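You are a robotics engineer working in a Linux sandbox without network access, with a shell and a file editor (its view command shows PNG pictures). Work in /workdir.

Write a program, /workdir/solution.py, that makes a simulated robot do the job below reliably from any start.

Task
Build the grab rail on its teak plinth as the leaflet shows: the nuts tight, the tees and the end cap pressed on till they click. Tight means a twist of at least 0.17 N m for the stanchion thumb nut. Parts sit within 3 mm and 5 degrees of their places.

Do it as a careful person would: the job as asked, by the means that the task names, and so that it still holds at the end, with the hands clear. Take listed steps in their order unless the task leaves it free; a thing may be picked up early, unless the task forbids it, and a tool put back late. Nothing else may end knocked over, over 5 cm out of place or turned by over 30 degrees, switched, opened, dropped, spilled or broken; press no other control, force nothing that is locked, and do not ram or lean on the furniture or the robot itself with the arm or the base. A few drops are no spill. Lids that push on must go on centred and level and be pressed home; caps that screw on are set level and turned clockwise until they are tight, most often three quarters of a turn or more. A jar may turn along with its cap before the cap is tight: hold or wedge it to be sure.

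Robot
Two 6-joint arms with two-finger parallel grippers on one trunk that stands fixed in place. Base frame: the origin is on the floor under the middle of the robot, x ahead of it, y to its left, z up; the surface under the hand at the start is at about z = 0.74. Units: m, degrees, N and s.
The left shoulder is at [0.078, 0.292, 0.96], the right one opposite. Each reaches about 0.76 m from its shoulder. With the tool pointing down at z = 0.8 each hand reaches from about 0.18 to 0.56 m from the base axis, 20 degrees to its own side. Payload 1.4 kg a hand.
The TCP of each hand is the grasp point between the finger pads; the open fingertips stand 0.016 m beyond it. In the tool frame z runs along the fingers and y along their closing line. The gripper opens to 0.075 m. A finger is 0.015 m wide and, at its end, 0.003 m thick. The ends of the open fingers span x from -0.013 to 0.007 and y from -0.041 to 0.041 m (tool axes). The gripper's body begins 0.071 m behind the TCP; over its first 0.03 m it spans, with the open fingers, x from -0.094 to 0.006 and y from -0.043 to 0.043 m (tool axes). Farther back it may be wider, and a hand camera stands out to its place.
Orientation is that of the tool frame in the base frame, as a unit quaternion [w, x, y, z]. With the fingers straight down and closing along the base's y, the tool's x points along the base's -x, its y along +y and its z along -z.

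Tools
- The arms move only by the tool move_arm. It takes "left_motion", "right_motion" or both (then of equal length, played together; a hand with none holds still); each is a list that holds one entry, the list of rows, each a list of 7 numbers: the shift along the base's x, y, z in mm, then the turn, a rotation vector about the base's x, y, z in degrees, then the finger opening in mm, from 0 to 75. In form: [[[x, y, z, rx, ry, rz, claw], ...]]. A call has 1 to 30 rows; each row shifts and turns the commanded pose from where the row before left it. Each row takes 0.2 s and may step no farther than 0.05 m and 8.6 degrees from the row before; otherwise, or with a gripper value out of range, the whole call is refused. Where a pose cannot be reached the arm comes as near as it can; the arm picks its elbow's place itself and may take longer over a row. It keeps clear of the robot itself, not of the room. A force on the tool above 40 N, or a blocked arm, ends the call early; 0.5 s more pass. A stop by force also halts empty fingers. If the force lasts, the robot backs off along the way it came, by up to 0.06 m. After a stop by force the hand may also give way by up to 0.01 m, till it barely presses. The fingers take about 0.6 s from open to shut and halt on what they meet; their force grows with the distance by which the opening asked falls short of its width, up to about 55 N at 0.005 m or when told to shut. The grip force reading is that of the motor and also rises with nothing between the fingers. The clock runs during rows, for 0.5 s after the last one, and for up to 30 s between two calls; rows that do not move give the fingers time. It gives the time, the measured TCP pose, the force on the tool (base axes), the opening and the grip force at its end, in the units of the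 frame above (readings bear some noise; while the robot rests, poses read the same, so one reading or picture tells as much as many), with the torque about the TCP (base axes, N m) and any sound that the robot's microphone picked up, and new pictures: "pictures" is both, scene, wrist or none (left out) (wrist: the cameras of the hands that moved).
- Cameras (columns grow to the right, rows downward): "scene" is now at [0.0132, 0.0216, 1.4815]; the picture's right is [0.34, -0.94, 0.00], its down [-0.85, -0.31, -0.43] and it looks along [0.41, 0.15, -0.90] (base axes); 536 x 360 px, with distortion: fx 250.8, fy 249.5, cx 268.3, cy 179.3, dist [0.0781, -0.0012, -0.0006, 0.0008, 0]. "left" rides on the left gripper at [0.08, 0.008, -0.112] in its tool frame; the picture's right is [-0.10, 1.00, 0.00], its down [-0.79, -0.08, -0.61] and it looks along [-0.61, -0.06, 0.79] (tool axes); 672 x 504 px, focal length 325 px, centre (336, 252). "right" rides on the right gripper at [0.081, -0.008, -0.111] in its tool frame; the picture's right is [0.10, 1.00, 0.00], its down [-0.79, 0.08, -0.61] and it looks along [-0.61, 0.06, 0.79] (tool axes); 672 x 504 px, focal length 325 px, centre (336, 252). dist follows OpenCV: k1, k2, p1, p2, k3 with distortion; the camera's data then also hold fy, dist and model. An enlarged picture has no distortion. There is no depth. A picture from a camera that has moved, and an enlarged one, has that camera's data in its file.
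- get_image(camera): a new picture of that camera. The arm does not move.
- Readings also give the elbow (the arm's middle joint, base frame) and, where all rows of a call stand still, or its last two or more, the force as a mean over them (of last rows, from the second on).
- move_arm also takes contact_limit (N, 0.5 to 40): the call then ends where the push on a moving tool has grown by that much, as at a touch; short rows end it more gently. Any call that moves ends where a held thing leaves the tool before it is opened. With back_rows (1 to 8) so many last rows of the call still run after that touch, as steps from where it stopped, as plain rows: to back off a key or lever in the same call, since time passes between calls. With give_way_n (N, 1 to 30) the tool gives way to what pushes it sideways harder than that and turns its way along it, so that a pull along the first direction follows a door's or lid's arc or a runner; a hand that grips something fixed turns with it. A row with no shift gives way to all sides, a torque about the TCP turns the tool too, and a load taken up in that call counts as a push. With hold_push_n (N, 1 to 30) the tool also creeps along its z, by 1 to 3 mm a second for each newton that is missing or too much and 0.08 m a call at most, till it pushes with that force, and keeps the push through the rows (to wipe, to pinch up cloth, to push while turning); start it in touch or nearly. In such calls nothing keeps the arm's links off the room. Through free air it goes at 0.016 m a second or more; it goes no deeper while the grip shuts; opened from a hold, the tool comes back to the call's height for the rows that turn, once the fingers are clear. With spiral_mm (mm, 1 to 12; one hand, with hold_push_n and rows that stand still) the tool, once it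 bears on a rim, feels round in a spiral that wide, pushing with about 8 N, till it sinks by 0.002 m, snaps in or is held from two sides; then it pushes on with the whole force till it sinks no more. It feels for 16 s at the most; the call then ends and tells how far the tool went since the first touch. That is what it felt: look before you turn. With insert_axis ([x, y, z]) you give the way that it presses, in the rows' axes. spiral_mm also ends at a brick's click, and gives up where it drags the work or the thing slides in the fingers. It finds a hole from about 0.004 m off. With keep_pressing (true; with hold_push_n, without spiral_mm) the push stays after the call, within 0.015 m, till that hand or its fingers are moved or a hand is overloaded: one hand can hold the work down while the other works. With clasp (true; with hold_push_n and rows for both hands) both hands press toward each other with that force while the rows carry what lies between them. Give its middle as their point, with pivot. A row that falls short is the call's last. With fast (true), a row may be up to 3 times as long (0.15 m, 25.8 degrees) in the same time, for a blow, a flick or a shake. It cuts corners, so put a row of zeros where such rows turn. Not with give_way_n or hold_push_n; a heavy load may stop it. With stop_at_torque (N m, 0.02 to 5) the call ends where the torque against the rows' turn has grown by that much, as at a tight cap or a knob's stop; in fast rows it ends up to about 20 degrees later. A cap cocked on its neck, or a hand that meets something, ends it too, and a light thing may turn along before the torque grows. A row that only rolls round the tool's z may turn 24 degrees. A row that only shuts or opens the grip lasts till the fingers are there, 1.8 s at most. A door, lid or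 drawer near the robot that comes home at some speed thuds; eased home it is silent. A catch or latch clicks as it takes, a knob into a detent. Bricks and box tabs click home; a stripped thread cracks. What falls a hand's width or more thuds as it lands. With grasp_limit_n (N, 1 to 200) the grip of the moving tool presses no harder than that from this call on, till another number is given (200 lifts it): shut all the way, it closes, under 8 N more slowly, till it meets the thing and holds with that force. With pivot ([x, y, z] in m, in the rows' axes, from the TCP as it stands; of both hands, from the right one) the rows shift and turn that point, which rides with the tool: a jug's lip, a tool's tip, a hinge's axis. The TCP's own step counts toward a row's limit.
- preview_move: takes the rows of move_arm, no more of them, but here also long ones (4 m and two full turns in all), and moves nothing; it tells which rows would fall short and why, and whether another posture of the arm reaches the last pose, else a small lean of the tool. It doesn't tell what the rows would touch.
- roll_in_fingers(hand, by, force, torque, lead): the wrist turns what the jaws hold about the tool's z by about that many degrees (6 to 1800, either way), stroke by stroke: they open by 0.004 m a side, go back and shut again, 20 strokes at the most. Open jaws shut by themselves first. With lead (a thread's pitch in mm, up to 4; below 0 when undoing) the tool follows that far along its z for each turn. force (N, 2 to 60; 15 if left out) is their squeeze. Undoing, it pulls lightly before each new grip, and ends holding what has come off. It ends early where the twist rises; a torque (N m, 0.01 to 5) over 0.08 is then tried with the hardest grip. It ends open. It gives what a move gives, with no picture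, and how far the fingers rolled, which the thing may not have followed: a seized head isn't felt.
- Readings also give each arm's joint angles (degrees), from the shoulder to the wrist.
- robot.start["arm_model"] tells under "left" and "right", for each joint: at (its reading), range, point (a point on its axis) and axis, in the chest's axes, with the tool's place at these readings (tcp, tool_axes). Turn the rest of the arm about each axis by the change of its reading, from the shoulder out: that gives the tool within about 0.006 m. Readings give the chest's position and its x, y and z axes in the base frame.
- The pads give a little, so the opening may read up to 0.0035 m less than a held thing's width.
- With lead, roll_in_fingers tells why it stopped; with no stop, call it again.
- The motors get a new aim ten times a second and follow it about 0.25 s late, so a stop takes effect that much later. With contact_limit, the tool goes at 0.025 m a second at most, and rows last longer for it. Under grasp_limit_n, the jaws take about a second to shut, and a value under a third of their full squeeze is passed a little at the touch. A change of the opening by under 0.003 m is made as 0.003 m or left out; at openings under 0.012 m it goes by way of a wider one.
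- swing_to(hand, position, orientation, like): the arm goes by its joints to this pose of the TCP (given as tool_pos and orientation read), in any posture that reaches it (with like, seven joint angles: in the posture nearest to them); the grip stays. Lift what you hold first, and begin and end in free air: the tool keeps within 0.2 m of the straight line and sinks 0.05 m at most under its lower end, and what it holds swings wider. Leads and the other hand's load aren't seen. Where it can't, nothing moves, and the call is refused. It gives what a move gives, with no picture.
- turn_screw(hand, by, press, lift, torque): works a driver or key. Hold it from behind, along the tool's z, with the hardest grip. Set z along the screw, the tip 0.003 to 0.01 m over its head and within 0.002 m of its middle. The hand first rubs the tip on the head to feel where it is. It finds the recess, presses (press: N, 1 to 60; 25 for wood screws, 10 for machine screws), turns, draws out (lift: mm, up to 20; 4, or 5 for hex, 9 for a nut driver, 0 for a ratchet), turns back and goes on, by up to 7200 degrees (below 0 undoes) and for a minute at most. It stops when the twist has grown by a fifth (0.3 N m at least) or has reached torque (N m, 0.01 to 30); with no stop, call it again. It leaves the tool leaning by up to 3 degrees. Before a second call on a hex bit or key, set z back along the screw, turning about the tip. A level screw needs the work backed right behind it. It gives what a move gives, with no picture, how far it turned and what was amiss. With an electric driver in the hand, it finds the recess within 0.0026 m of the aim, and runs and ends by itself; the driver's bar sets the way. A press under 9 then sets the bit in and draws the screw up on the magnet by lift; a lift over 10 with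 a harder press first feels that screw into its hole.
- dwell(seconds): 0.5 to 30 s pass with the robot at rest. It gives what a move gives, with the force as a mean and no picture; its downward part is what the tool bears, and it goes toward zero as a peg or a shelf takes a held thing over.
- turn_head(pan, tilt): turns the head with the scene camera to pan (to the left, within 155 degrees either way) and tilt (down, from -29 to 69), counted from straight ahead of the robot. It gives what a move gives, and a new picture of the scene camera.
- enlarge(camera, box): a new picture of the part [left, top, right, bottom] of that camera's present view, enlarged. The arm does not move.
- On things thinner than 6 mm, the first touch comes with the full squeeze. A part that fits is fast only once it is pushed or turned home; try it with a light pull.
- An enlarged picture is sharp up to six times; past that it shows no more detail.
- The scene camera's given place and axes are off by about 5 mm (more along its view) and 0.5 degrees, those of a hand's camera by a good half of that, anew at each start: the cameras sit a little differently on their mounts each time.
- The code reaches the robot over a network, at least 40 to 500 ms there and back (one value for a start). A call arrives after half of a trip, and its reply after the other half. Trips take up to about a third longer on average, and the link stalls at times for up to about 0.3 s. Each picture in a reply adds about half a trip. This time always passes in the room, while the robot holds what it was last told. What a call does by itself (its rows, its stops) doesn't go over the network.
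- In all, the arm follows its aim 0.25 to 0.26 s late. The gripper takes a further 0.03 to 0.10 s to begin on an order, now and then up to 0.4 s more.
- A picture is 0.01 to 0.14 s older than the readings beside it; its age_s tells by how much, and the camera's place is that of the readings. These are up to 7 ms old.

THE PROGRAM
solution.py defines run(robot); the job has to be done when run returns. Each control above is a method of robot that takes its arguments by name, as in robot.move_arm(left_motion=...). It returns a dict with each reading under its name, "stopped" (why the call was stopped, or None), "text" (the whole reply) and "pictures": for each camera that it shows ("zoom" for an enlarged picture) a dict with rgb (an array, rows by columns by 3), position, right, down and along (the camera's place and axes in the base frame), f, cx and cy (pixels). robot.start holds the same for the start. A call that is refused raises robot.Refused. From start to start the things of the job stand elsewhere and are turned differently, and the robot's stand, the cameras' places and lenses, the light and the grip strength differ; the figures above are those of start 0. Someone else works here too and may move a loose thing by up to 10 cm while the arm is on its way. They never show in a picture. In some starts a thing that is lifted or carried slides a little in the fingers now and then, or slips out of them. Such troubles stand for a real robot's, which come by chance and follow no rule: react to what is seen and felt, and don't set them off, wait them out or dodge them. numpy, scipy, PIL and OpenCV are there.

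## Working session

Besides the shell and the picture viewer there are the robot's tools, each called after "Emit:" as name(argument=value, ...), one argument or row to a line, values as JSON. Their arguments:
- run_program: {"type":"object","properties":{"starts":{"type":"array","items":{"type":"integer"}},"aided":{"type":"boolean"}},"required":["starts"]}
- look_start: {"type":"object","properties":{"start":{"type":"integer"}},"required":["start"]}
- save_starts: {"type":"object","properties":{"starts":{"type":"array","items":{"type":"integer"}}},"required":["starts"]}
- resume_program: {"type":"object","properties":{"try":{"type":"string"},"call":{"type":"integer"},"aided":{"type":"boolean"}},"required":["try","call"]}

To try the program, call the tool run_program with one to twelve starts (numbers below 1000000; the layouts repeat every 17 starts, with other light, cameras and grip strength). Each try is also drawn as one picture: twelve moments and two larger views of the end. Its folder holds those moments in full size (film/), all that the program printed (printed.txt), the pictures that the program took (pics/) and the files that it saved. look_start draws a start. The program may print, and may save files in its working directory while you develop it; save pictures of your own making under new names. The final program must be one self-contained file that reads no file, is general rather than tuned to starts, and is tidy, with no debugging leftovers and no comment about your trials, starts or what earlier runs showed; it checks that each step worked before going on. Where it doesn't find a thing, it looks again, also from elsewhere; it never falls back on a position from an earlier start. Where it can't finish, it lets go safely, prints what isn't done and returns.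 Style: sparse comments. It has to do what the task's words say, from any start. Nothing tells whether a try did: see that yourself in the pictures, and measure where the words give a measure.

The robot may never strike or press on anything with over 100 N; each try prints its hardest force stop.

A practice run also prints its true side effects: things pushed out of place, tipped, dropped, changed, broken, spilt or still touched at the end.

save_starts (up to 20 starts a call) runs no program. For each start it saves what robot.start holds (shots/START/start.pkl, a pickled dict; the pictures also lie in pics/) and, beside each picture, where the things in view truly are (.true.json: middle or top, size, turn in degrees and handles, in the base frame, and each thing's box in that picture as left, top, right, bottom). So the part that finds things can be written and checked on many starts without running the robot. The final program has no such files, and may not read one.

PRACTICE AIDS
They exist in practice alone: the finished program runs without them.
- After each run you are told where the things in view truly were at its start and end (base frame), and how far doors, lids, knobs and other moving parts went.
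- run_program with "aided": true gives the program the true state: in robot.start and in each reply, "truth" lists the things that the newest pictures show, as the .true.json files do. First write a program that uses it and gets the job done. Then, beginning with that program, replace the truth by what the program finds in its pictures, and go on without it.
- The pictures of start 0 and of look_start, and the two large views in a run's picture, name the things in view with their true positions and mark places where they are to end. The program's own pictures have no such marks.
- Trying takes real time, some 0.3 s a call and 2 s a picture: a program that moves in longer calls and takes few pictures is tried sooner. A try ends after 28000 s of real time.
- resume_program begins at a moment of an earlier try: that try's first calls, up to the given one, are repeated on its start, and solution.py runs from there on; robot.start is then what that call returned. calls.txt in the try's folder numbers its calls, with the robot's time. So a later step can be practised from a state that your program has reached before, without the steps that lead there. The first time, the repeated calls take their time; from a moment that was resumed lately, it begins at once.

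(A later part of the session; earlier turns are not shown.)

```bash
cd /workdir && cat src/a_math.py src/b_shapes.py src/c_vision.py
```

```text
import contextlib
import functools
import itertools
import math

import cv2
import numpy as np
from scipy.spatial import ConvexHull
from scipy.spatial.transform import Rotation

MM = 1e-3
DEG = math.pi / 180
UNITS = np.repeat([MM, DEG], 3)
TABLE = 0.74
EX, EY, EZ = np.eye(3)


class Failed(Exception):
    """A step did not work."""


class Missing(Failed):
    """A thing is not where it was thought to be."""


class Stopped(Failed):
    """The robot ended a move early."""


# ---------------------------------------------------------------- poses

def rot(v):
    return cv2.Rodrigues(np.asarray(v, float))[0]


def rotvec(R):
    return Rotation.from_matrix(R).as_rotvec()


def pose(p=(0, 0, 0), R=None):
    T = np.eye(4)
    T[:3, 3] = p
    if R is not None:
        T[:3, :3] = R
    return T


def turn(axis, degrees):
    return pose(R=rot(np.asarray(axis) * degrees * DEG))


def shift(x=0.0, y=0.0, z=0.0):
    return pose((x, y, z))


def twist(x):
    return pose(x[:3], rot(x[3:6]))


def inv(T):
    return pose(-T[:3, :3].T @ T[:3, 3], T[:3, :3].T)


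def apply(T, P):
    return np.asarray(P) @ T[:3, :3].T + T[:3, 3]


def gap(A, B):
    """Shift and rotation vector, in base axes, that take pose A to pose B."""
    return np.r_[B[:3, 3] - A[:3, 3], rotvec(B[:3, :3] @ A[:3, :3].T)]


def moved(T, d):
    return pose(T[:3, 3] + d[:3], rot(d[3:]) @ T[:3, :3])


def heading(v):
    return math.degrees(math.atan2(v[1], v[0]))


def wrap(degrees, period=360):
    return (degrees + period / 2) % period - period / 2


def norm(v):
    return float(np.linalg.norm(v))


# ---------------------------------------------------------------- shapes (sizes in mm)

class Solid:
    """A convex body; look names the look of its outline, or is None if it only hides things."""

    def __init__(self, points, look=None):
        hull = ConvexHull(points)
        self.points, self.look = hull.points[hull.vertices], look
        self.planes = np.unique(hull.equations.round(5), axis=0)
        self.faces = hull.points[hull.simplices]

    def hides(self, eye, P, margin):
        a = self.planes[:, :3] @ eye + self.planes[:, 3] - margin
        b = (P - eye) @ self.planes[:, :3].T
        t = -a / np.where(np.abs(b) < 1e-12, 1e-12, b)
        return np.maximum(np.where(b < 0, t, 0).max(1), 0) < np.minimum(np.where(b >= 0, t, 1).min(1), 1)

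    def distance(self, P):
        return (P @ self.planes[:, :3].T + self.planes[:, 3]).max(-1)

    def skin(self, spacing):
        points = [self.points]
        for face in self.faces:
            n = math.ceil(np.linalg.norm(face - np.roll(face, 1, 0), axis=1).max() / (0.6 * spacing))
            points.append(np.array([(i, j, n - i - j) for i in range(n + 1) for j in range(n + 1 - i)]) @ face / n)
        points = np.vstack(points)
        return points[np.unique(np.round(points / spacing), axis=0, return_index=True)[1]]


class Shape:
    """Convex solids, and rims: circles that show as edges from the side their normal points to."""

    def __init__(self, solids, rims=(), spacing=6 * MM):
        self.solids, self.rims, self.spacing = list(solids), list(rims), spacing
        self.points = np.vstack([solid.points for solid in self.solids])
        self.low, self.high = self.points.min(0), self.points.max(0)
        self.middle, self.radius = (self.low + self.high) / 2, norm(self.high - self.low) / 2

    def skin(self):
        return np.vstack([solid.skin(self.spacing) for solid in self.solids])


def assembled(parts):
    return Shape([Solid(apply(T, solid.points), solid.look) for shape, T in parts for solid in shape.solids],
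                 [(apply(T, points), T[:3, :3] @ normal, look) for shape, T in parts for points, normal, look in shape.rims])


def circle(radius, z, x=0.0, y=0.0, n=32):
    a = np.arange(n) * 2 * math.pi / n
    return np.c_[x + radius * np.cos(a), y + radius * np.sin(a), np.full(n, z)] * MM


def lathe(profile, x=0.0, y=0.0, n=32):
    return np.vstack([circle(radius, z, x, y, n) for radius, z in profile])


def along_y(points):
    return points[:, [1, 2, 0]]


def box(x, y, z):
    return np.array(list(itertools.product(x, y, z))) * MM


def rounded_box(x, y, z, radius):
    ball = np.array([v for v in itertools.product((-2, -1, 0, 1, 2), repeat=3) if max(map(abs, v)) == 2], float)
    ball *= radius * MM / np.linalg.norm(ball, axis=1)[:, None]
    inner = box(*[(a + radius, b - radius) for a, b in (x, y, z)])
    return (inner[:, None] + ball).reshape(-1, 3)


def finger(side):
    """Slices of a finger: tool z, back edge, thickness."""
    slices = [(16.5, -5, 3), (0, -22, 7), (-22, -43, 13), (-38, -62, 19), (-52, -95, 24), (-68, -95, 24)]
    return Shape([Solid(np.vstack([box((back, 7), (0, side * thick), (z,)) for z, back, thick in pair]))
                  for pair in (slices[:3], slices[2:4], slices[3:])], spacing=5 * MM)


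SIDES = (1, -1)
FINGERS = [finger(side) for side in SIDES]
FINGERTIPS = box((-5, 7), (0,), (15.8,))
FINGER_EDGE = np.array([(7.2, 12.4, -25), (7.1, 7.1, -12), (6.9, 2.4, 15.3), (5.8, 0, 15.8), (-5.9, -0.3, 14.4), (-32.5, 0.6, -17)]) * MM
FINGER_LOOKS = [Shape([Solid(box((0, 5), (0, side * 2), (0, 10)))], [(FINGER_EDGE * (1, side, 1), -EZ, 'dark')]) for side in SIDES]
PALM = Shape([Solid(box((-95, 7), (-43, 43), (-90, -60))), Solid(box((-90, -68), (-16, 16), (-107, -88))),
              Solid(lathe([(30, -150), (30, -88)], -43, 0, 12))], spacing=12 * MM)
LENS = Shape([Solid(box((-12, 12), (-12, 12), (-16, 10))), Solid(box((-4, 4), (-4, 4), (-8, 0)) + np.repeat(
    [[0, 0, 0], [0.009, 0.075, 0.055]], 4, axis=0))], spacing=8 * MM)
BALL = Shape([Solid(rounded_box((-55, 55), (-55, 55), (-55, 55), 55))])

PLINTH_TOP, STUD_TOP, PAD_TOP, PLATE_TOP, POST_TOP, RAIL_HEIGHT = 23, 46, 31, 34.5, 97, 112.2
PLINTH = Shape([Solid(rounded_box((-72, 72), (-140, 140), (5, PLINTH_TOP), 3.4), 'warm')]
               + [Solid(lathe([(3.1, PLINTH_TOP), (3.1, 44.6), (1.8, STUD_TOP)], 50 * a, 100 * b, 12), 'stud')
                  for a in SIDES for b in SIDES])
PAD = Shape([Solid(box((-66, 66), (-21, 21), (0, 8)), 'dark')], [(circle(3.75, 8, 50 * a), EZ, 'any') for a in SIDES])
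STANCHION = Shape([Solid(box((-64, 64), (-19, 19), (0, 3.5)), 'any'), Solid(lathe([(11, 8.5), (11, 64), (9, 66)]), 'any'),
                   Solid(lathe([(16, 3.5), (12, 8.5)]))],
                  [(circle(3.75, 3.5, 50 * a), EZ, 'any') for a in SIDES] + [(circle(9, 66), EZ, 'any'), (circle(16, 3.5), EZ, 'any')])
# Glare or distance can wash the nut's colour out.
NUT, PALE_NUT = (Shape([Solid(lathe([(11.95, 4), (12.45, 4.5), (12.45, 13.5), (11.95, 14)]), look), Solid(lathe([(7, 0), (7, 4)]))],
                       [(circle(hole, 14), EZ, 'any'), (circle(hole, 0), -EZ, 'any'), (circle(6.8, 0), -EZ, 'any')])
                 for look, hole in (('gold', 3.6), ('any', 3.2)))
# The flanks of tees and tube mirror the table, so that these may look thinner than they are.
TEE, THIN_TEE = (Shape([Solid(along_y(lathe([(r - 0.5, -20), (r, -19.5), (r, 19.5), (r - 0.5, 20)])), 'any'),
                        Solid(lathe([(r - 0.4, -35), (r - 0.4, -14)]), 'any')],
                       [(along_y(circle(rim, y * a)), a * EY, 'any') for rim, y in ((11.8, 18.8), (14.5, 20)) for a in SIDES]
                       + [(circle(11.5, -33.5), -EZ, 'any'), (circle(14.6, -35), -EZ, 'any')]) for r in (15, 13.4))
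DOME = [(14.5, 0), (14.5, 15.2), (12.1, 21), (5, 25.3)]
CAP = Shape([Solid(lathe(DOME), 'dark')])
GRIP = Shape([Solid(along_y(lathe([(16, -76), (16, 76)])), 'any')], [(along_y(circle(12.5, 74.5 * a)), a * EY, 'any') for a in SIDES])
TUBE_LOOKS = [Shape([Solid(along_y(lathe(part)), 'any') for part in (
    [(8.4, -260), (r - 0.8, -258.6), (r, -256.5), (r, -250)], [(r, -250), (r, -190)], [(r, -190), (r, -100)], [(r, -100), (r, 0)], DOME)],
    [(along_y(circle(14.5, 0)), -EY, 'any'), (along_y(circle(8.4, -260)), -EY, 'any')]) for r in (11, 10, 9)]
TUBE = TUBE_LOOKS[0]
TUBE_TIP = Shape([TUBE.solids[0], Solid(TUBE.solids[1].points)], TUBE.rims[1:])
TUBE_HEAD = Shape([TUBE.solids[-1], Solid(along_y(lathe([(11, -40), (11, 0)])), 'any'), Solid(along_y(lathe([(11.3, -55), (11.3, -39)])))], TUBE.rims[:1])
REST = Shape([Solid(box((-52, 52), (-100, 100), (0, 6)), 'any')]
             + [Solid(box((x - half, x + half), (55 * a - 6, 55 * a + 6), (6, top)))
                for a in SIDES for x, half, top in ((-29, 20, 26), (29, 25, 31))])
LEAFLET = Shape([Solid(np.vstack([box((-96, 96), (-210, 210), (0,)), box((0,), (-210, 210), (265,))]), 'any')])

ROBOT_PLATE = Shape([Solid(box((-70, 155.5), (-408, 408), (870, 893)), 'any')])
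ROBOT_MAST = Shape([Solid(box((-100, 20), (-45, 45), (893, 1550)))])
# The stair's handrail and its post, from the table's near left corner.
STAIR = Shape([Solid(box((-25, 35), (25, 85), (-740, 340))),
               Solid(np.vstack([box((x,), (25, 85), (285 + 0.77 * x, 375 + 0.77 * x)) for x in (-25, 800)]))])


# ---------------------------------------------------------------- pictures

class View:
    """A picture without distortion, and its camera's pose."""

    def __init__(self, picture):
        self.rgb = np.asarray(picture['rgb'], np.float32)
        self.f, self.centre = picture['f'], np.array([picture['cx'], picture['cy']], float)
        axes = np.array([picture['right'], picture['down'], picture['along']], float).T
        self.pose = pose(picture['position'], Rotation.from_matrix(axes).as_matrix())
        self.size = np.array(self.rgb.shape[1::-1])

    def project(self, P):
        return P[..., :2] / np.maximum(P[..., 2:], 1e-3) * self.f + self.centre

    def inside(self, uv, margin):
        return np.all((uv >= margin) & (uv <= self.size - 1 - margin), axis=-1)

    def sample(self, uv):
        uv = uv.astype(np.float32)
        return cv2.remap(self.rgb, uv[..., 0], uv[..., 1], cv2.INTER_LINEAR, borderMode=cv2.BORDER_REPLICATE)


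def overhead(views, low, high, height):
    """What cameras in one place see of a level plane, as one picture from above with a pixel per mm."""
    x, y = np.meshgrid(np.arange(low[0], high[0], MM), np.arange(high[1], low[1], -MM))
    P = np.stack([x, y, np.full(x.shape, height)], -1)
    rgb, best = np.zeros(P.shape, np.float32), np.full(x.shape, -np.inf)
    for view in views:
        uv = view.project(apply(inv(view.pose), P))
        inset = np.minimum(uv, view.size - 1 - uv).min(-1)
        rgb[inset > best] = view.sample(uv)[inset > best]
        best = np.maximum(best, inset)
    eye = views[0].pose[:3, 3]
    top = View(dict(rgb=rgb, position=eye, right=EX, down=-EY, along=-EZ, f=(eye[2] - height) / MM,
                    cx=(eye[0] - low[0]) / MM, cy=(high[1] - eye[1]) / MM))
    top.places, top.valid = P, best > 0
    return top


def may_hide(front, front_radius, back, back_radius):
    along = np.clip(front @ back / (back @ back), 0, 1)
    return norm(front - along * back) < front_radius + along * back_radius + 5 * MM


def outline(shape, T, view, blockers, spacing):
    """Visible edge points of a shape posed at T in the camera: places, image normals, looks."""
    eye = inv(T)[:3, 3]
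    chains = []
    for solid in shape.solids:
        P = apply(T, solid.points)
        if solid.look and P[:, 2].min() > 5 * MM:
            hull = cv2.convexHull(view.project(P).astype(np.float32), returnPoints=False)[:, 0]
            chains.append((solid.points[hull], solid.look, solid))
    for points, normal, look in shape.rims:
        if normal @ (eye - points[0]) > 0.25 * norm(eye - points[0]) and apply(T, points)[:, 2].min() > 5 * MM:
            chains.append((points, look, None))
    sight = apply(T, shape.middle)
    blockers = [(other, B, margin) for other, B, margin in blockers if may_hide(apply(B, other.middle), other.radius, sight, shape.radius)]
    places, normals, looks = [np.zeros((0, 3))], [np.zeros((0, 2))], []
    for points, look, owner in chains:
        points = np.vstack([points, points[:1]])
        P = apply(T, points)
        uv = view.project(P)
        step = np.diff(uv, axis=0)
        length = np.hypot(*step.T) + 1e-9
        run = np.r_[0, np.cumsum(length)]
        at = np.arange(spacing / 2, run[-1], min(spacing, run[-1] / 24))
        i = np.searchsorted(run, at) - 1
        s = (at - run[i]) / length[i]
        s = s / P[i + 1, 2] / (s / P[i + 1, 2] + (1 - s) / P[i, 2])
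        place = points[i] + s[:, None] * (points[i + 1] - points[i])
        side = np.sign(np.sum(uv[:-1, 0] * uv[1:, 1] - uv[1:, 0] * uv[:-1, 1]))
        normal = side * np.c_[step[i, 1], -step[i, 0]] / length[i, None]
        seen = view.inside(view.project(apply(T, place)), 3)
        place, normal = place[seen], normal[seen]
        seen = np.ones(len(place), bool)
        for other in shape.solids:
            if other is not owner:
                seen &= ~other.hides(eye, place, 0.3 * MM if owner else min(0, other.distance(points).max()) - 0.3 * MM)
        for other, B, margin in blockers:
            to_other = inv(B) @ T
            for solid in other.solids:
                seen &= ~solid.hides(apply(to_other, eye), apply(to_other, place), margin)
        places.append(place[seen])
        normals.append(normal[seen])
        looks += [look] * int(seen.sum())
    return np.vstack(places), np.vstack(normals), np.array(looks)


def edge_strength(colours, step, look):
    """How much a step in colour, from inside outward, looks like an edge with this look."""
    red, green, blue = np.moveaxis(step / (colours + 12), -1, 0)
    if look == 'warm':
        return 1.6 * (green - red)
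    if look == 'gold':
        return blue - 0.6 * red - 0.4 * green
    if look == 'stud':
        return red - blue
    if look == 'dark':
        return step[..., 1] / 90
    return np.sqrt(np.mean(step ** 2, -1) / (0.5 * colours.mean(-1) + 80) ** 2 + 4 * (red - green) ** 2)


def search(top, shape, poses, reach, blockers=()):
    """Slides a shape's outline over an overhead picture; gives (score, shifted pose) for each pose."""
    reach, play = round(reach / MM), 2 + 2 * (shape.radius > 0.1)
    colours = cv2.GaussianBlur(top.rgb, (0, 0), 0.8)
    dy, dx = np.gradient(colours, axis=(0, 1))
    to_camera = inv(top.pose)
    blockers = [(other, to_camera @ B, margin) for other, B, margin in blockers]

    @functools.cache
    def response(look, direction):
        c, s = math.cos(direction * math.pi / 8), math.sin(direction * math.pi / 8)
        strength = edge_strength(colours, c * dx + s * dy, look) - 0.8 * np.abs(edge_strength(colours, c * dy - s * dx, look))
        strength = np.tanh(np.maximum(strength, 0) / 0.05).astype(np.float32) * top.valid
        return np.pad(cv2.blur(cv2.dilate(strength, np.ones((play, play))), (2, 2), anchor=(0, 0)), reach)

    found = []
    for T in poses:
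        P, normals, looks = outline(shape, to_camera @ T, top, blockers, 3 + shape.radius / (25 * MM))
        uv = np.round(top.project(apply(to_camera @ T, P))).astype(int)
        directions = np.round(np.arctan2(normals[:, 1], normals[:, 0]) * 8 / math.pi).astype(int)
        score = np.zeros((2 * reach + 1,) * 2, np.float32)
        for (u, v), look, direction in zip(uv, looks, directions):
            score += response(look, direction % (8 if look == 'any' else 16))[v:v + 2 * reach + 1, u:u + 2 * reach + 1]
        v, u = np.unravel_index(score.argmax(), score.shape)
        found.append((score[v, u] / (len(uv) + 5), shift((u - reach) * MM, (reach - v) * MM) @ T))
    return sorted(found, key=lambda item: -item[0])


def slide(view, shape, poses, reach, blockers):
    middle = apply(poses[0], shape.middle)
    half = 1.3 * shape.radius + reach + 8 * MM
    return search(overhead([view], middle - half, middle + half, middle[2]), shape, poses, reach, blockers)


def find_edges(view, uv, normals, looks, reach):
    """Distance along each normal to the best edge within reach, and its weight."""
    pitch = max(1.0, reach / 14)
    along = np.arange(-math.ceil(reach / pitch) - 3, math.ceil(reach / pitch) + 4) * pitch
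    lines = uv[:, None] + along[None, :, None] * normals[:, None]
    across = normals[:, None, ::-1] * (1, -1) * pitch
    colours = sum(view.sample(lines + k * across) for k in (-2, -1, 0, 1, 2)) / 5
    colours = cv2.GaussianBlur(colours, (5, 1), 0.8)
    strength = np.zeros(colours.shape[:2])
    for look in set(looks):
        strength[looks == look] = edge_strength(colours[looks == look], np.gradient(colours[looks == look], axis=1), look)
    middle = strength[:, 1:-1]
    peak = (middle >= strength[:, :-2]) & (middle > strength[:, 2:]) & (np.abs(along[1:-1]) <= reach + 0.5)
    score = np.where(peak, np.sqrt(np.maximum(middle, 0)), 0) * np.exp(-0.5 * (along[1:-1] / reach) ** 2)
    best, rows = score.argmax(1) + 1, np.arange(len(uv))
    a, b, c = (strength[rows, best + k] for k in (-1, 0, 1))
    offset = along[best] + pitch * np.clip(0.5 * (a - c) / np.minimum(a - 2 * b + c, -1e-9), -0.5, 0.5)
    return offset, np.clip(b / 0.04 - 0.25, 0, 1) * (score.max(1) > 0)


class Fit:
    """Shifts and turns a frame, within given spreads, until its shapes' outlines lie on a picture's edges.

    parts: (shape, pose in the frame). blockers: (shape, pose, margin) of what may hide them."""

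    def __init__(self, view, frame, parts, spread, reaches, blockers=()):
        self.view, self.first, self.parts, self.spread = view, inv(view.pose) @ frame, parts, np.asarray(spread, float)
        self.blockers = [(shape, inv(view.pose) @ T, margin) for shape, T, margin in blockers]
        self.x = np.zeros(6)
        for reach in reaches:
            self.match(reach * MM)
            self.solve()
        self.seen = self.first @ twist(self.x)
        self.pose = view.pose @ self.seen

    def match(self, reach):
        frame, found = self.first @ twist(self.x), []
        for k, (shape, T) in enumerate(self.parts):
            others = [(other, frame @ B, -0.5 * MM) for i, (other, B) in enumerate(self.parts) if i != k]
            P, normals, looks = outline(shape, frame @ T, self.view, self.blockers + others, 3 + shape.radius / (35 * MM))
            found.append((apply(T, P), normals, looks))
        self.points, self.normals, looks = (np.concatenate(item) for item in zip(*found))
        self.target, self.weight, self.scale = np.zeros(0), np.zeros(0), 1.0
        if len(looks):
            seen = apply(frame, self.points)
            pixels = max(2.2, reach * self.view.f / np.median(seen[:, 2]))
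            uv = self.view.project(seen)
            offset, self.weight = find_edges(self.view, uv, self.normals, looks, pixels)
            self.target, self.scale = np.sum(uv * self.normals, 1) + offset, max(0.6, pixels / 4)

    def errors(self, x):
        return np.sum(self.view.project(apply(self.first @ twist(x), self.points)) * self.normals, 1) - self.target

    def solve(self):
        error = self.errors(self.x)
        J = np.array([(self.errors(self.x + d) - error) / 1e-3 for d in np.diag(self.spread * 1e-3)]).T
        step = np.zeros(6)
        for loose in (3, 2, 1.4, 1, 1, 1):
            # Neighbouring edge points err together, so each counts as a part of one measurement.
            w = 0.25 * self.weight / (1 + ((error + J @ step) / (self.scale * loose)) ** 2) ** 2 / self.scale ** 2
            H = J.T @ (J * w[:, None]) + np.eye(6)
            step = -np.linalg.solve(H, J.T @ (w * error) + self.x / self.spread)
        self.x = self.x + step * self.spread
        self.covariance = np.linalg.inv(H) * np.outer(self.spread, self.spread)
        self.count = float(np.sum(self.weight * (np.abs(error + J @ step) < 2 * self.scale)))
        self.share = self.count / (len(error) + 5)
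```

```bash
cd /workdir && cat src/d_arm.py src/e_world.py
```

```text
# ---------------------------------------------------------------- arms

JOINTS = [0, 1, 3, 4, 5, 6]
UPRIGHT = np.array([0, 0, 90, 90, 90, 0]) * DEG
SMALL = 40 * MM
STIFFNESS = np.array([80, 80, 80, 20, 15, 15])
DEAD_BAND = np.array([0.24, 0.6, 0.42, 0.37, 0.44, 0.34]) * DEG
# Calibration of an arm: joint offsets, joint play, sag under load, camera mount, arm base.
CALIBRATION = np.r_[[0] * 6, np.array([0.2, 0.1, 0.1, 0.1, 0.12, 0.14]) * DEG, np.array([0.03, 0.03, 0.4]) * DEG, [0] * 12]
CALIBRATION_SPREAD = np.r_[[2 * DEG] * 6, [0.08 * DEG] * 6, np.array([0.06, 0.06, 0.3]) * DEG,
                           2 * MM, 2 * MM, 3.5 * MM, [0.3 * DEG] * 3, [1.5 * MM] * 3, [0.2 * DEG] * 3]


def from_quaternion(w, x, y, z):
    return Rotation.from_quat([x, y, z, w]).as_matrix()


class Arm:
    """Kinematics of one arm. Joint angles are those that the motors read; poses are true ones."""

    def __init__(self, name, start):
        model, chest = start['arm_model'][name], np.array(start['chest position'])
        self.name = name
        self.limits = np.radians(model['range'])[JOINTS].T
        self.set_zero(np.radians(model['at'])[JOINTS], np.array(model['axis'])[JOINTS], np.array(model['point'])[JOINTS] + chest,
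                      pose(model['tcp'] + chest, Rotation.from_matrix(np.array(model['tool_axes']).T).as_matrix()))
        self.lens = View(start['pictures'][name])
        self.mount = inv(self.home) @ self.lens.pose
        self.q = self.zero
        home, axes, points = self.chain(UPRIGHT)
        self.set_zero(UPRIGHT, axes, points, home)
        self.calibration = CALIBRATION.copy()
        self.hold()
        self.motion, self.sides, self.lag, self.run_ups = np.zeros(6), np.ones(6), np.zeros(6), 0
        self.claw, self.width = 75.0, start[name + '_width'] / MM
        self.force, self.torque = np.zeros(3), np.zeros(3)
        self.load, self.busy, self.way_out = None, False, EZ
        self.weight, self.weight_at, self.drift = 0.0, np.zeros(3), np.zeros(6)

    def hold(self):
        """Takes the present pose for the commanded one, which is about right after a stop."""
        self.aim, self.command, self.in_step = self.q.copy(), self.chain(self.q)[0], False

    def set_zero(self, zero, axes, points, home):
        self.zero, self.axes, self.points, self.home = zero, axes / np.linalg.norm(axes, axis=1)[:, None], points, home
        self.screws = np.zeros((6, 4, 4))
        for screw, axis, point in zip(self.screws, self.axes, points):
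            screw[:3, :3], screw[:3, 3] = np.cross(np.eye(3), axis), np.cross(point, axis)
        self.wrist = np.r_[points[5, :2], points[4, 2]]

    def chain(self, q):
        """Tool pose, joint axes and joint points of an ideal arm."""
        angle = (q - self.zero)[..., None, None]
        steps = np.eye(4) + np.sin(angle) * self.screws + (1 - np.cos(angle)) * (self.screws @ self.screws)
        for i in range(1, 6):
            steps[..., i, :, :] = steps[..., i - 1, :, :] @ steps[..., i, :, :]
        axes = (steps[..., :3, :3] @ self.axes[..., None])[..., 0]
        points = (steps[..., :3, :3] @ self.points[..., None])[..., 0] + steps[..., :3, 3]
        return steps[..., 5, :, :] @ self.home, axes, points

    def jacobian(self, q, point):
        _, axes, points = self.chain(q)
        return np.vstack([np.cross(axes, point - points).T, axes.T])

    def bend(self, q, motion, calibration):
        """True minus read joint angles."""
        T, axes, points = self.chain(q + calibration[:6])
        masses = [(1.3, (points[..., 1, :] + points[..., 2, :]) / 2), (1.0, (points[..., 2, :] + points[..., 3, :]) / 2),
                  (0.45, points[..., 4, :]), (0.4, points[..., 5, :]), (0.6, points[..., 5, :] + 0.04 * T[..., :3, 2])]
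        torque = np.zeros(q.shape)
        for last, (mass, centre) in enumerate(masses, 2):
            arm = centre[..., None, :] - points
            torque[..., :last] += 9.8 * mass * (axes[..., 1] * arm[..., 0] - axes[..., 0] * arm[..., 1])[..., :last]
        sag = np.r_[0, calibration[12:15], calibration[14], 0]
        return calibration[:6] + calibration[6:12] * np.clip(torque / 0.12 - motion, -1, 1) + sag * torque

    def true_chain(self, q, motion=0.0, calibration=None):
        calibration = self.calibration if calibration is None else calibration
        T, _, points = self.chain(q + self.bend(q, motion, calibration))
        base = shift(*self.points[0]) @ twist(calibration[21:]) @ shift(*-self.points[0])
        return base @ T, apply(base, points)

    def tool(self):
        return self.true_chain(self.q, self.motion)[0]

    def camera_mount(self, calibration=None):
        return self.mount @ twist((self.calibration if calibration is None else calibration)[15:21])

    def camera(self, calibration=None):
        return self.true_chain(self.q, self.motion, calibration)[0] @ self.camera_mount(calibration)

    def solve(self, T, motion=0.0):
        """Joint angles for tool poses; NaN where the arm is too short."""
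        T = shift(*self.points[0]) @ inv(twist(self.calibration[21:])) @ shift(*-self.points[0]) @ T @ inv(self.home)
        wrist = T[..., :3, :3] @ self.wrist + T[..., :3, 3] - self.points[0]
        azimuth = np.arctan2(wrist[..., 1], wrist[..., 0])
        rows = (T[..., 0, :3] + 1j * T[..., 1, :3]) * np.exp(-1j * azimuth)[..., None]
        R = np.stack([rows.real, rows.imag, T[..., 2, :3]], -2)
        pitch, lean = np.arctan2(R[..., 0, 2], R[..., 2, 2]), -np.arcsin(np.clip(R[..., 1, 2], -1, 1))
        roll = np.arctan2(R[..., 1, 0], R[..., 1, 1])
        # In the arm's plane, points are complex numbers: height + i * reach.
        shoulder, elbow, knuckle, end = ((p - self.points[0]) @ (1j, 0, 1) for p in (*self.points[1:4], self.wrist))
        span = wrist[..., 2] + 1j * np.hypot(wrist[..., 0], wrist[..., 1]) - (end - knuckle) * np.exp(1j * pitch) - shoulder
        upper, fore = elbow - shoulder, knuckle - elbow
        cosine = (abs(span) ** 2 - abs(upper) ** 2 - abs(fore) ** 2) / (2 * abs(upper) * abs(fore))
        fold = np.arccos(np.where(abs(cosine) < 1, cosine, np.nan)) - np.angle(fore / upper)
        lift = np.angle(span * np.conj(upper + fore * np.exp(1j * fold)))
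        q = UPRIGHT + np.stack([azimuth * self.axes[0, 2], lift, fold, wrap(pitch - lift - fold, 2 * math.pi),
                                lean * self.axes[4, 0], roll * self.axes[5, 2]], -1)
        return q - self.bend(q - self.calibration[:6], motion, self.calibration)

    def room(self, q, stretched=17):
        """Degrees left to the nearest joint limit or to a stretched elbow."""
        low = np.r_[self.limits[0, :2], stretched * DEG, self.limits[0, 3:]]
        return np.nan_to_num(np.minimum(q - low, self.limits[1] - q).min(-1) / DEG, nan=-99)

    def read(self, reply):
        q = np.radians(reply[self.name + '_joint angles'])[JOINTS]
        T = self.chain(q)[0]
        weight = np.repeat([1 / (0.1 * MM), 1 / (0.04 * DEG)], 3)
        J = self.jacobian(q, T[:3, 3]) * weight[:, None]
        error = gap(T, pose(reply[self.name + '_tool_pos'], from_quaternion(*reply[self.name + '_orientation']))) * weight
        self.follow(q + np.linalg.solve(J.T @ J + np.eye(6) / (0.03 * DEG) ** 2, J.T @ error))
        self.width = reply[self.name + '_width'] / MM
        self.force, self.torque = np.array(reply[self.name + '_ft_force']), np.array(reply[self.name + '_ft_torque'])

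    def follow(self, q):
        """Keeps track of the side of its play on which each joint lies."""
        self.motion = np.clip(self.motion + (q - self.q) / np.maximum(self.calibration[6:12], 0.05 * DEG), -1, 1)
        self.q = q

    def middle(self):
        """The angles that give the present pose with each joint in the middle of its play."""
        return self.q + self.bend(self.q, self.motion, self.calibration) - self.bend(self.q, 0.0, self.calibration)

    def lead(self, path):
        """Aims that make the joints follow a path, in spite of friction and play."""
        side, last, sides = np.zeros(6), self.middle(), []
        for q in path:
            side = np.where(np.abs(q - last) > 0.04 * DEG, np.sign(q - last), side)
            last = np.where(np.abs(q - last) > 0.04 * DEG, q, last)
            sides.append(side)
        sides = np.array(sides)
        return np.where(sides == 0, self.q + np.clip(self.aim - self.q, -DEAD_BAND, DEAD_BAND), self.aims(path, sides))

    def aims(self, q, sides):
        aims = q + self.bend(q, 0.0, self.calibration) - self.bend(q, sides, self.calibration) + sides * DEAD_BAND
        if self.load:
            T, axes, points = self.chain(q)
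            lever = (T @ np.r_[self.weight_at, 1])[..., None, :3] - points
            aims += self.weight * np.cross(axes, lever)[..., 2] / STIFFNESS
        return aims

    def steps(self, waypoints, length, angle):
        """Joint waypoints cut into steps of at most this many mm and degrees."""
        path = []
        for a, b in zip(waypoints[:-1], waypoints[1:]):
            T = self.chain(np.linspace(a, b, 9))[0]
            moves = np.array([gap(A, B) for A, B in zip(T[:-1], T[1:])])
            count = max(8 * np.linalg.norm(moves[:, :3], axis=1).max() / (length * MM),
                        8 * np.linalg.norm(moves[:, 3:], axis=1).max() / (angle * DEG), np.abs(b - a).max() / (1.6 * angle * DEG))
            path += list(np.linspace(a, b, math.ceil(count + 1e-6) + 1)[1:])


class Body:
    """The calls to the robot, with both arms' readings and commanded poses kept up to date."""

    def __init__(self, robot):
        self.robot = robot
        self.arms = self.left, self.right = Arm('left', robot.start), Arm('right', robot.start)
        self.heard = ''
        self.heed(robot.start)

    def heed(self, reply):
        for arm in self.arms:
            arm.read(reply)
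        self.heard += ' '.join(line for line in reply['text'].splitlines() if line.startswith(('sound', 'heard')))
        return reply

    def rows(self, arm, aims):
        """Rows in whole tenths of a mm, as the robot takes them, and the commanded pose that they end at."""
        command, rows = arm.command, []
        for T, opening in zip(arm.chain(aims[:, :6])[0], aims[:, 6]):
            step = gap(command, T) / UNITS
            rows.append([*step[:3].round(1), *step[3:].round(2), opening])
            command = moved(command, rows[-1][:6] * UNITS)
        return np.array(rows), command

    def fit_rows(self, aims, stride):
        """Gives the arms' rows an opening, makes them equal in number, and splits those that are too long."""
        count = max(map(len, aims.values()))
        aims = {arm: np.vstack([rows] + [rows[-1]] * (count - len(rows))) for arm, rows in aims.items()}
        aims = {arm: rows if rows.shape[1] > 6 else np.c_[rows, [arm.claw] * count] for arm, rows in aims.items()}
        rows = np.array([self.rows(arm, rows)[0] for arm, rows in aims.items()]) / stride
        size = np.maximum(np.linalg.norm(rows[..., :3], axis=-1) / 48, np.linalg.norm(rows[..., 3:6], axis=-1) / 8.3).max(0)
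        at = np.concatenate([k + np.linspace(0, 1, int(n) + 2)[1:] for k, n in enumerate(size)])
        return {arm: np.array([np.interp(at, np.arange(count + 1), column) for column in np.vstack([[*arm.aim, rows[0, 6]], rows]).T]).T
                for arm, rows in aims.items()}, len(at)

    def play(self, aims, **options):
        """Sends each arm's rows of aims (six angles, perhaps an opening); raises Stopped if the robot ends the call early."""
        aims, count = self.fit_rows(aims, 3 if options.get('fast') else 1)
        for first in range(0, count, 30):
            part = {arm: rows[first:first + 30] for arm, rows in aims.items()}
            sent = {arm: self.rows(arm, rows) for arm, rows in part.items()}
            reply = self.robot.move_arm(**{arm.name + '_motion': [rows.tolist()] for arm, (rows, _) in sent.items()}, **options)
            for arm, rows in part.items():
                arm.claw = rows[-1, 6]
                if not reply['stopped']:
                    for aim in rows[:-1, :6] if np.abs(rows[:, :6] - arm.q).max() > 3 * DEG else []:
                        arm.follow(aim)
                    arm.aim, arm.command = rows[-1, :6], sent[arm][1]
            self.heed(reply)
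            if reply['stopped']:
                for arm in part:
                    arm.hold()
                raise Stopped(reply['stopped'])
            for arm in part:
                # A row that falls short changes the commanded pose.
                if f'{arm.name} hand out of reach' in reply['text']:
                    self.regain_step(arm)

    def regain_step(self, arm):
        """Makes the commanded pose known again."""
        arm.hold()
        x, y, z, w = Rotation.from_matrix(arm.command[:3, :3]).as_quat()
        with contextlib.suppress(self.robot.Refused):
            self.heed(self.robot.swing_to(hand=arm.name, position=arm.command[:3, 3].tolist(), orientation=[w, x, y, z]))
            arm.in_step = True

    def follow(self, arm, waypoints, length=42, angle=7, rest=0):
        path = arm.steps([arm.middle(), *waypoints], length, angle)
        aims = arm.lead(path)
        self.play({arm: np.vstack([aims] + [aims[-1]] * rest)})

    def look_at(self, arm, thing, margin=14 * MM):
        """A picture of a thing by a hand's camera; of a small thing, an enlarged one."""
        middle = apply(arm.tool() @ thing.grip if thing is arm.load else thing.pose, thing.shape.middle)
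        return self.look(arm, middle, 0.85 * thing.shape.radius + margin) if thing.shape.radius < SMALL else self.look(arm)

    def look(self, arm, point=None, radius=0.0):
        """A picture of a hand's camera, or an enlarged one of all within a radius of a point."""
        if point is None:
            view = View(self.robot.get_image(camera=arm.name)['pictures'][arm.name])
        else:
            size, point = arm.lens.size, apply(inv(arm.camera()), point)
            half = size * np.clip(arm.lens.f * radius / point[2] / size[1], 1 / 8, 1 / 2)
            centre = np.clip(arm.lens.project(point), half, size - half)
            view = View(self.robot.enlarge(camera=arm.name, box=[*map(int, centre - half), *map(int, centre + half)])['pictures']['zoom'])
        T = view.pose @ inv(arm.mount)
        now = arm.chain(arm.q)[0]
        J = arm.jacobian(arm.q, now[:3, 3])
        arm.follow(arm.q + np.linalg.solve(J.T @ J + 1e-4 * np.eye(6), J.T @ gap(now, T)))
        view.pose = arm.camera()
        return view


# ---------------------------------------------------------------- the things and the room

class Kind:
    """A sort of thing: the ways it can lie, and where fingers may pinch it.

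    rests: (pose on a level top, period of its turn there), the handiest last; tumbles: the same, as after a fall.
    pinches: (point, axis, width, place between the fingers); the fingers close along that axis or, on a round thing, across it."""

    def __init__(self, name, shape, rests, pinches=(), round_=False, tumbles=(), squeeze=200, bias=0.15, weight=0.0):
        self.name, self.shape, self.usual, self.rests, self.pinches = name, shape, rests, [*tumbles, *rests], pinches
        self.round, self.squeeze, self.bias, self.weight = round_, squeeze, bias, weight


def lying(height, axis, degrees):
    return shift(z=height * MM) @ turn(axis, degrees)


FLAT = np.eye(4)
KINDS = {kind.name: kind for kind in [
    Kind('plinth', PLINTH, [(FLAT, 180)]),
    Kind('rest', REST, [(FLAT, 180)]),
    Kind('leaflet', LEAFLET, [(FLAT, 180)]),
    Kind('pad', PAD, [(FLAT, 180)], [((x, 0, 4), EY, 42, (0, 13)) for x in (0, -14, 14, -28, 28)]),
    Kind('stanchion', STANCHION, [(FLAT, 180)], [((0, 0, 48), EZ, 22, (-2, 2))], True, [(lying(19.3, EX, 97.5), 360)]),
    Kind('nut', NUT, [(FLAT, 0)], [((0, 0, h), EZ, 24.6, (0, z)) for h, z in ((9, 8.5), (9, 11.5), (11, 13))], True,
         [(lying(14, EY, 180), 0), (lying(12.45, EY, 90), 360)], bias=1.5),
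    Kind('tee', TEE, [(lying(15, EY, 90), 360), (lying(35, EY, 0), 180)], [((0, 0, 0), EY, 40, (-3, 3)), ((0, 0, -10), EZ, 50, (-3, 3))], False,
         [(lying(20, EX, 90), 360)]),
    Kind('cap', CAP, [(FLAT, 0)], [((0, 0, 9), EZ, 29, (-1, 10))], True, [(lying(25.3, EY, 180), 0), (lying(14.5, EY, 90), 360)], 40),
    Kind('grip', GRIP, [(lying(16, EY, 0), 180)], [((0, y, 0), EY, 32, (-2, 5)) for y in (-25, -12, -36, 0, 12, 25, 36)], True, squeeze=20),
    Kind('tube', TUBE, [(lying(12.5, EX, 0.7), 360)], [((0, y, 0), EY, 22, (-2, 7)) for y in (-112, -100, -124, -88, -136, -76, -64)], True,
         bias=0.5, weight=3.7),
]}


class Thing:
    """A thing on the table, in a hand (grip: its pose in the tool frame) or on the plinth (seat: its pose there)."""

    def __init__(self, name, T):
        self.name, self.kind, self.shape = name, KINDS[name], KINDS[name].shape
        self.pose, self.origin, self.grip, self.seat, self.share = T, T, None, None, 0.0

    @property
    def middle(self):
        return apply(self.pose, self.shape.middle)


class Grasp:
    """A tool pose in a thing's frame; drawn back by over, the fingertips are clear of the thing."""

    def __init__(self, tool, width, cost, over=0.0):
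        self.tool, self.width, self.cost, self.over = tool, width, cost, over
        self.opening = min(75, width + 15)


def pointing(closing, pitch=0.0):
    """Tool orientation with the fingers closing along a level line; pitch leans the hand toward its camera's side."""
    return turn(EZ, heading(closing) - 90) @ turn(EY, 180 - pitch)


def grasps(kind, T):
    """The ways to pinch a thing that lies at T. The fingers close level, or rolled a little about a lying round thing."""
    floor, top = np.sort(apply(T, kind.shape.points)[:, 2])[[0, -1]]
    found = []
    for rank, (point, axis, width, (x, z)) in enumerate(kind.pinches):
        axis = T[:3, :3] @ axis
        if kind.round and abs(axis[2]) > 0.95:
            lines = [(rot(EZ * a * DEG) @ EY, 0) for a in range(0, 360, 10)]
        elif abs(axis[2]) > 0.3:
            lines = []
        elif kind.round:
            lines = [(side * np.cross(axis, EZ), roll) for side in SIDES for roll in range(-30, 31, 10)]
        else:
            lines = [(side * axis, 0) for side in SIDES]
        for (line, roll), pitch in itertools.product(lines, (*range(-40, 41, 5), 44, 47, 50, 52, 54, 55.5)):
            tool = shift(*apply(T, np.multiply(point, MM))) @ turn(axis, roll) @ pointing(line, pitch) @ shift(-x * MM, 0, -z * MM)
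            tool[2, 3] += max(0, floor + 1.0 * MM - apply(tool, FINGERTIPS)[:, 2].min())
            over = (top + 7 * MM - apply(tool, FINGERTIPS)[:, 2].min()) / -tool[2, 2]
            # With its camera behind it, a hand can push the tube farther.
            ahead = kind.name == 'tube' and tool[:3, 0] @ axis < 0
            found.append(Grasp(inv(T) @ tool, width, (pitch / 25) ** 2 + (roll / 15) ** 2 + kind.bias * rank + 8 * ahead, over))
    return found


def hand_parts(arm, claw):
    """The shapes of a hand and their poses in its tool frame."""
    return ([(shape, shift(y=side * claw / 2 * MM)) for shape, side in zip(FINGERS, SIDES)]
            + [(PALM, FLAT), (LENS, arm.mount)])


def link_points(points):
    """The middles of balls that cover an arm, whose forearm begins with a bracket that stands out from the elbow."""
    shoulder, elbow, knuckle = (points[..., k:k + 1, :] for k in (1, 2, 3))
    side = np.cross(elbow - shoulder, knuckle - elbow)
    side /= np.linalg.norm(side, axis=-1, keepdims=True)
    out = np.cross(knuckle - elbow, side)
    bend = elbow + 0.057 * (knuckle - elbow) + 0.231 * out
    return np.concatenate([(shoulder + elbow) / 2, elbow, bend + 0.04 * out + np.array([[-25 * MM], [25 * MM]]) * side,
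                           bend + (knuckle - bend) * np.linspace(0.2, 1, 5)[:, None], points[..., 4:6, :]], -2)


class World:
    def __init__(self, arms):
        self.arms, self.things, self.clutter, self.upset = arms, [], [], False
        self.corner = np.array([0.22, 0.34])
        # How far from where the head sees things the hands find them.
        self.skew = np.zeros(3)

    def all(self, name):
        return [thing for thing in self.things if thing.name == name]

    def one(self, name):
        if not self.all(name):
            raise Missing(f'no {name} is to be seen')
        return self.all(name)[0]

    @property
    def plinth(self):
        return self.one('plinth')

    def mounted(self):
        return [thing for thing in self.things if thing.seat is not None]

    def ways(self, kind):
        """The ways in which a thing may be lying."""
        return kind.rests if self.upset else kind.usual

    def floor(self, point):
        """The height of the plinth or the table under a point."""
        x, y, _ = np.abs(apply(inv(self.plinth.pose), point))
        return TABLE + PLINTH_TOP * MM * (x < 72 * MM and y < 140 * MM)

    def settle(self):
        """Moves what is mounted with the plinth, and what is held with its hand."""
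        for thing in self.mounted():
            thing.pose = self.plinth.pose @ thing.seat
        for arm in self.arms:
            if arm.load:
                arm.load.pose = arm.tool() @ arm.load.grip

    def obstacles(self, arm, skip=(), alone=False):
        """Shapes, poses and the room to leave round them."""
        self.settle()
        found = [(ROBOT_PLATE, FLAT, 6 * MM), (ROBOT_MAST, FLAT, 6 * MM), (STAIR, shift(*self.corner, TABLE), 12 * MM)]
        found += [(thing.shape, thing.pose, 10 * MM if thing.name == 'leaflet' else 0.0)
                  for thing in self.things if thing is not arm.load and thing not in skip]
        found += [(shape, shift(*self.skew), 3 * MM) for shape in self.clutter]
        for other in self.arms:
            if other is not arm and not alone:
                found += self.arm_shapes(other, other.q, other.claw)
        return found

    def arm_shapes(self, arm, q, claw):
        tool, points = arm.true_chain(q)
        return ([(shape, tool @ T, 6 * MM) for shape, T in hand_parts(arm, claw)]
                + [(BALL, pose(point), 0.0) for point in link_points(points)])

    def clearance(self, arm, q, claw, obstacles, load=None, most=30 * MM):
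        """For rows of joint angles, the least distance from the arm and its load (shape, grip) to anything; with no claw, fingers aside."""
        tool, points = arm.true_chain(np.atleast_2d(q))
        parts = (hand_parts(arm, 0)[2:] if claw is None else hand_parts(arm, claw)) + ([load] if load else [])
        skin = np.vstack([apply(T, shape.skin) for shape, T in parts])
        links = link_points(points)
        P = np.concatenate([skin @ tool[:, :3, :3].transpose(0, 2, 1) + tool[:, None, :3, 3], links], 1)
        radius = np.concatenate([np.full(len(shape.skin), 3 * MM if shape in (PALM, LENS) else 0) for shape, _ in parts]
                                + [np.full(links.shape[1], 48 * MM)])
        least = np.minimum(P[..., 2] - TABLE - radius, most)
        low, high = P.min(1), P.max(1)
        for shape, T, room in obstacles:
            corners = apply(T, box(*zip(shape.low / MM, shape.high / MM)))
            a, b = corners.min(0) - room - most, corners.max(0) + room + most
            rows = np.flatnonzero(np.all((high > a - 48 * MM) & (low < b + 48 * MM), 1))
            row, column = np.nonzero(np.all((P[rows] + radius[:, None] > a) & (P[rows] - radius[:, None] < b), -1))
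            if len(row):
                row = rows[row]
                near = apply(inv(T), P[row, column])
                distance = np.min([solid.distance(near) for solid in shape.solids], 0) - room - radius[column]
                least[row, column] = np.minimum(least[row, column], distance)
        # The robot keeps its hands off its own plate by the poses that it reads.
        read, skin = arm.chain(np.atleast_2d(q))[0], np.vstack([apply(arm.mount, LENS.points), PALM.skin[::3]])
        plate = ROBOT_PLATE.solids[0].distance(skin @ read[:, :3, :3].transpose(0, 2, 1) + read[:, None, :3, 3])
        return np.minimum(least.min(1), plate.min(1) - 4 * MM)

    def route(self, arm, goal, margin=14 * MM):
        """Joint waypoints to the goal that keep clear of everything, as low as that allows."""
        start, obstacles = arm.middle(), self.obstacles(arm)
        load = (arm.load.shape, arm.load.grip) if arm.load else None
        claw = arm.width if arm.load else max(arm.claw, arm.width)
        ends = self.clearance(arm, [start, goal], claw, obstacles, load) - 1.5 * MM

        def raised(q, height):
            up = arm.solve(shift(z=height) @ arm.true_chain(q)[0])
            return np.clip(up if up[2] > 20 * DEG else q - np.eye(6)[1] * height / 0.6, arm.limits[0] + 4 * DEG, arm.limits[1] - 4 * DEG)

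        def detours():
            yield []
            for height in np.array([25, 50, 75, 105, 140, 190]) * MM:
                level = max(arm.true_chain(q)[0][2, 3] for q in (start, goal))
                rise = [level + height - arm.true_chain(q)[0][2, 3] - 25 * MM for q in (start, goal)]
                yield [raised(q, h) for q, h in zip((start, goal), rise) if h > 5 * MM]
            random = np.random.default_rng(0)
            for trial in range(600):
                up = [raised(q, random.uniform(0, 0.1)) if trial % 3 else q + random.normal(size=6) * 6 * DEG for q in (start, goal)]
                via = (up[0] + up[1]) / 2 + (np.array([0, -12, -5, 0, 0, 0]) + random.normal(size=6) * (8 + trial / 15)) * DEG
                vias = [via] if trial % 2 else [np.r_[via[:5], q[5]] for q in up]
                yield [q for q in (up[0], *vias, up[1]) if arm.room(q) > 2]

        for detour in detours():
            waypoints = [start, *detour, goal]
            if np.isnan(waypoints).any():
                continue
            path = np.vstack([start, arm.steps(waypoints, 14, 4)])
            run = np.r_[0, np.cumsum(np.linalg.norm(np.diff(arm.chain(path)[0][:, :3, 3], axis=0), axis=1))]
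            need = np.minimum(margin, np.minimum(ends[0] + 0.2 * run, ends[1] + 0.2 * (run[-1] - run)))
            if all((self.clearance(arm, path[k::4], claw, obstacles, load) >= need[k::4]).all() for k in (2, 0, 1, 3) if len(path) > k):
                return waypoints[1:]
        if margin > 6 * MM:
            return self.route(arm, goal, 5 * MM)
        raise Failed(f'no clear way for the {arm.name} arm')
```

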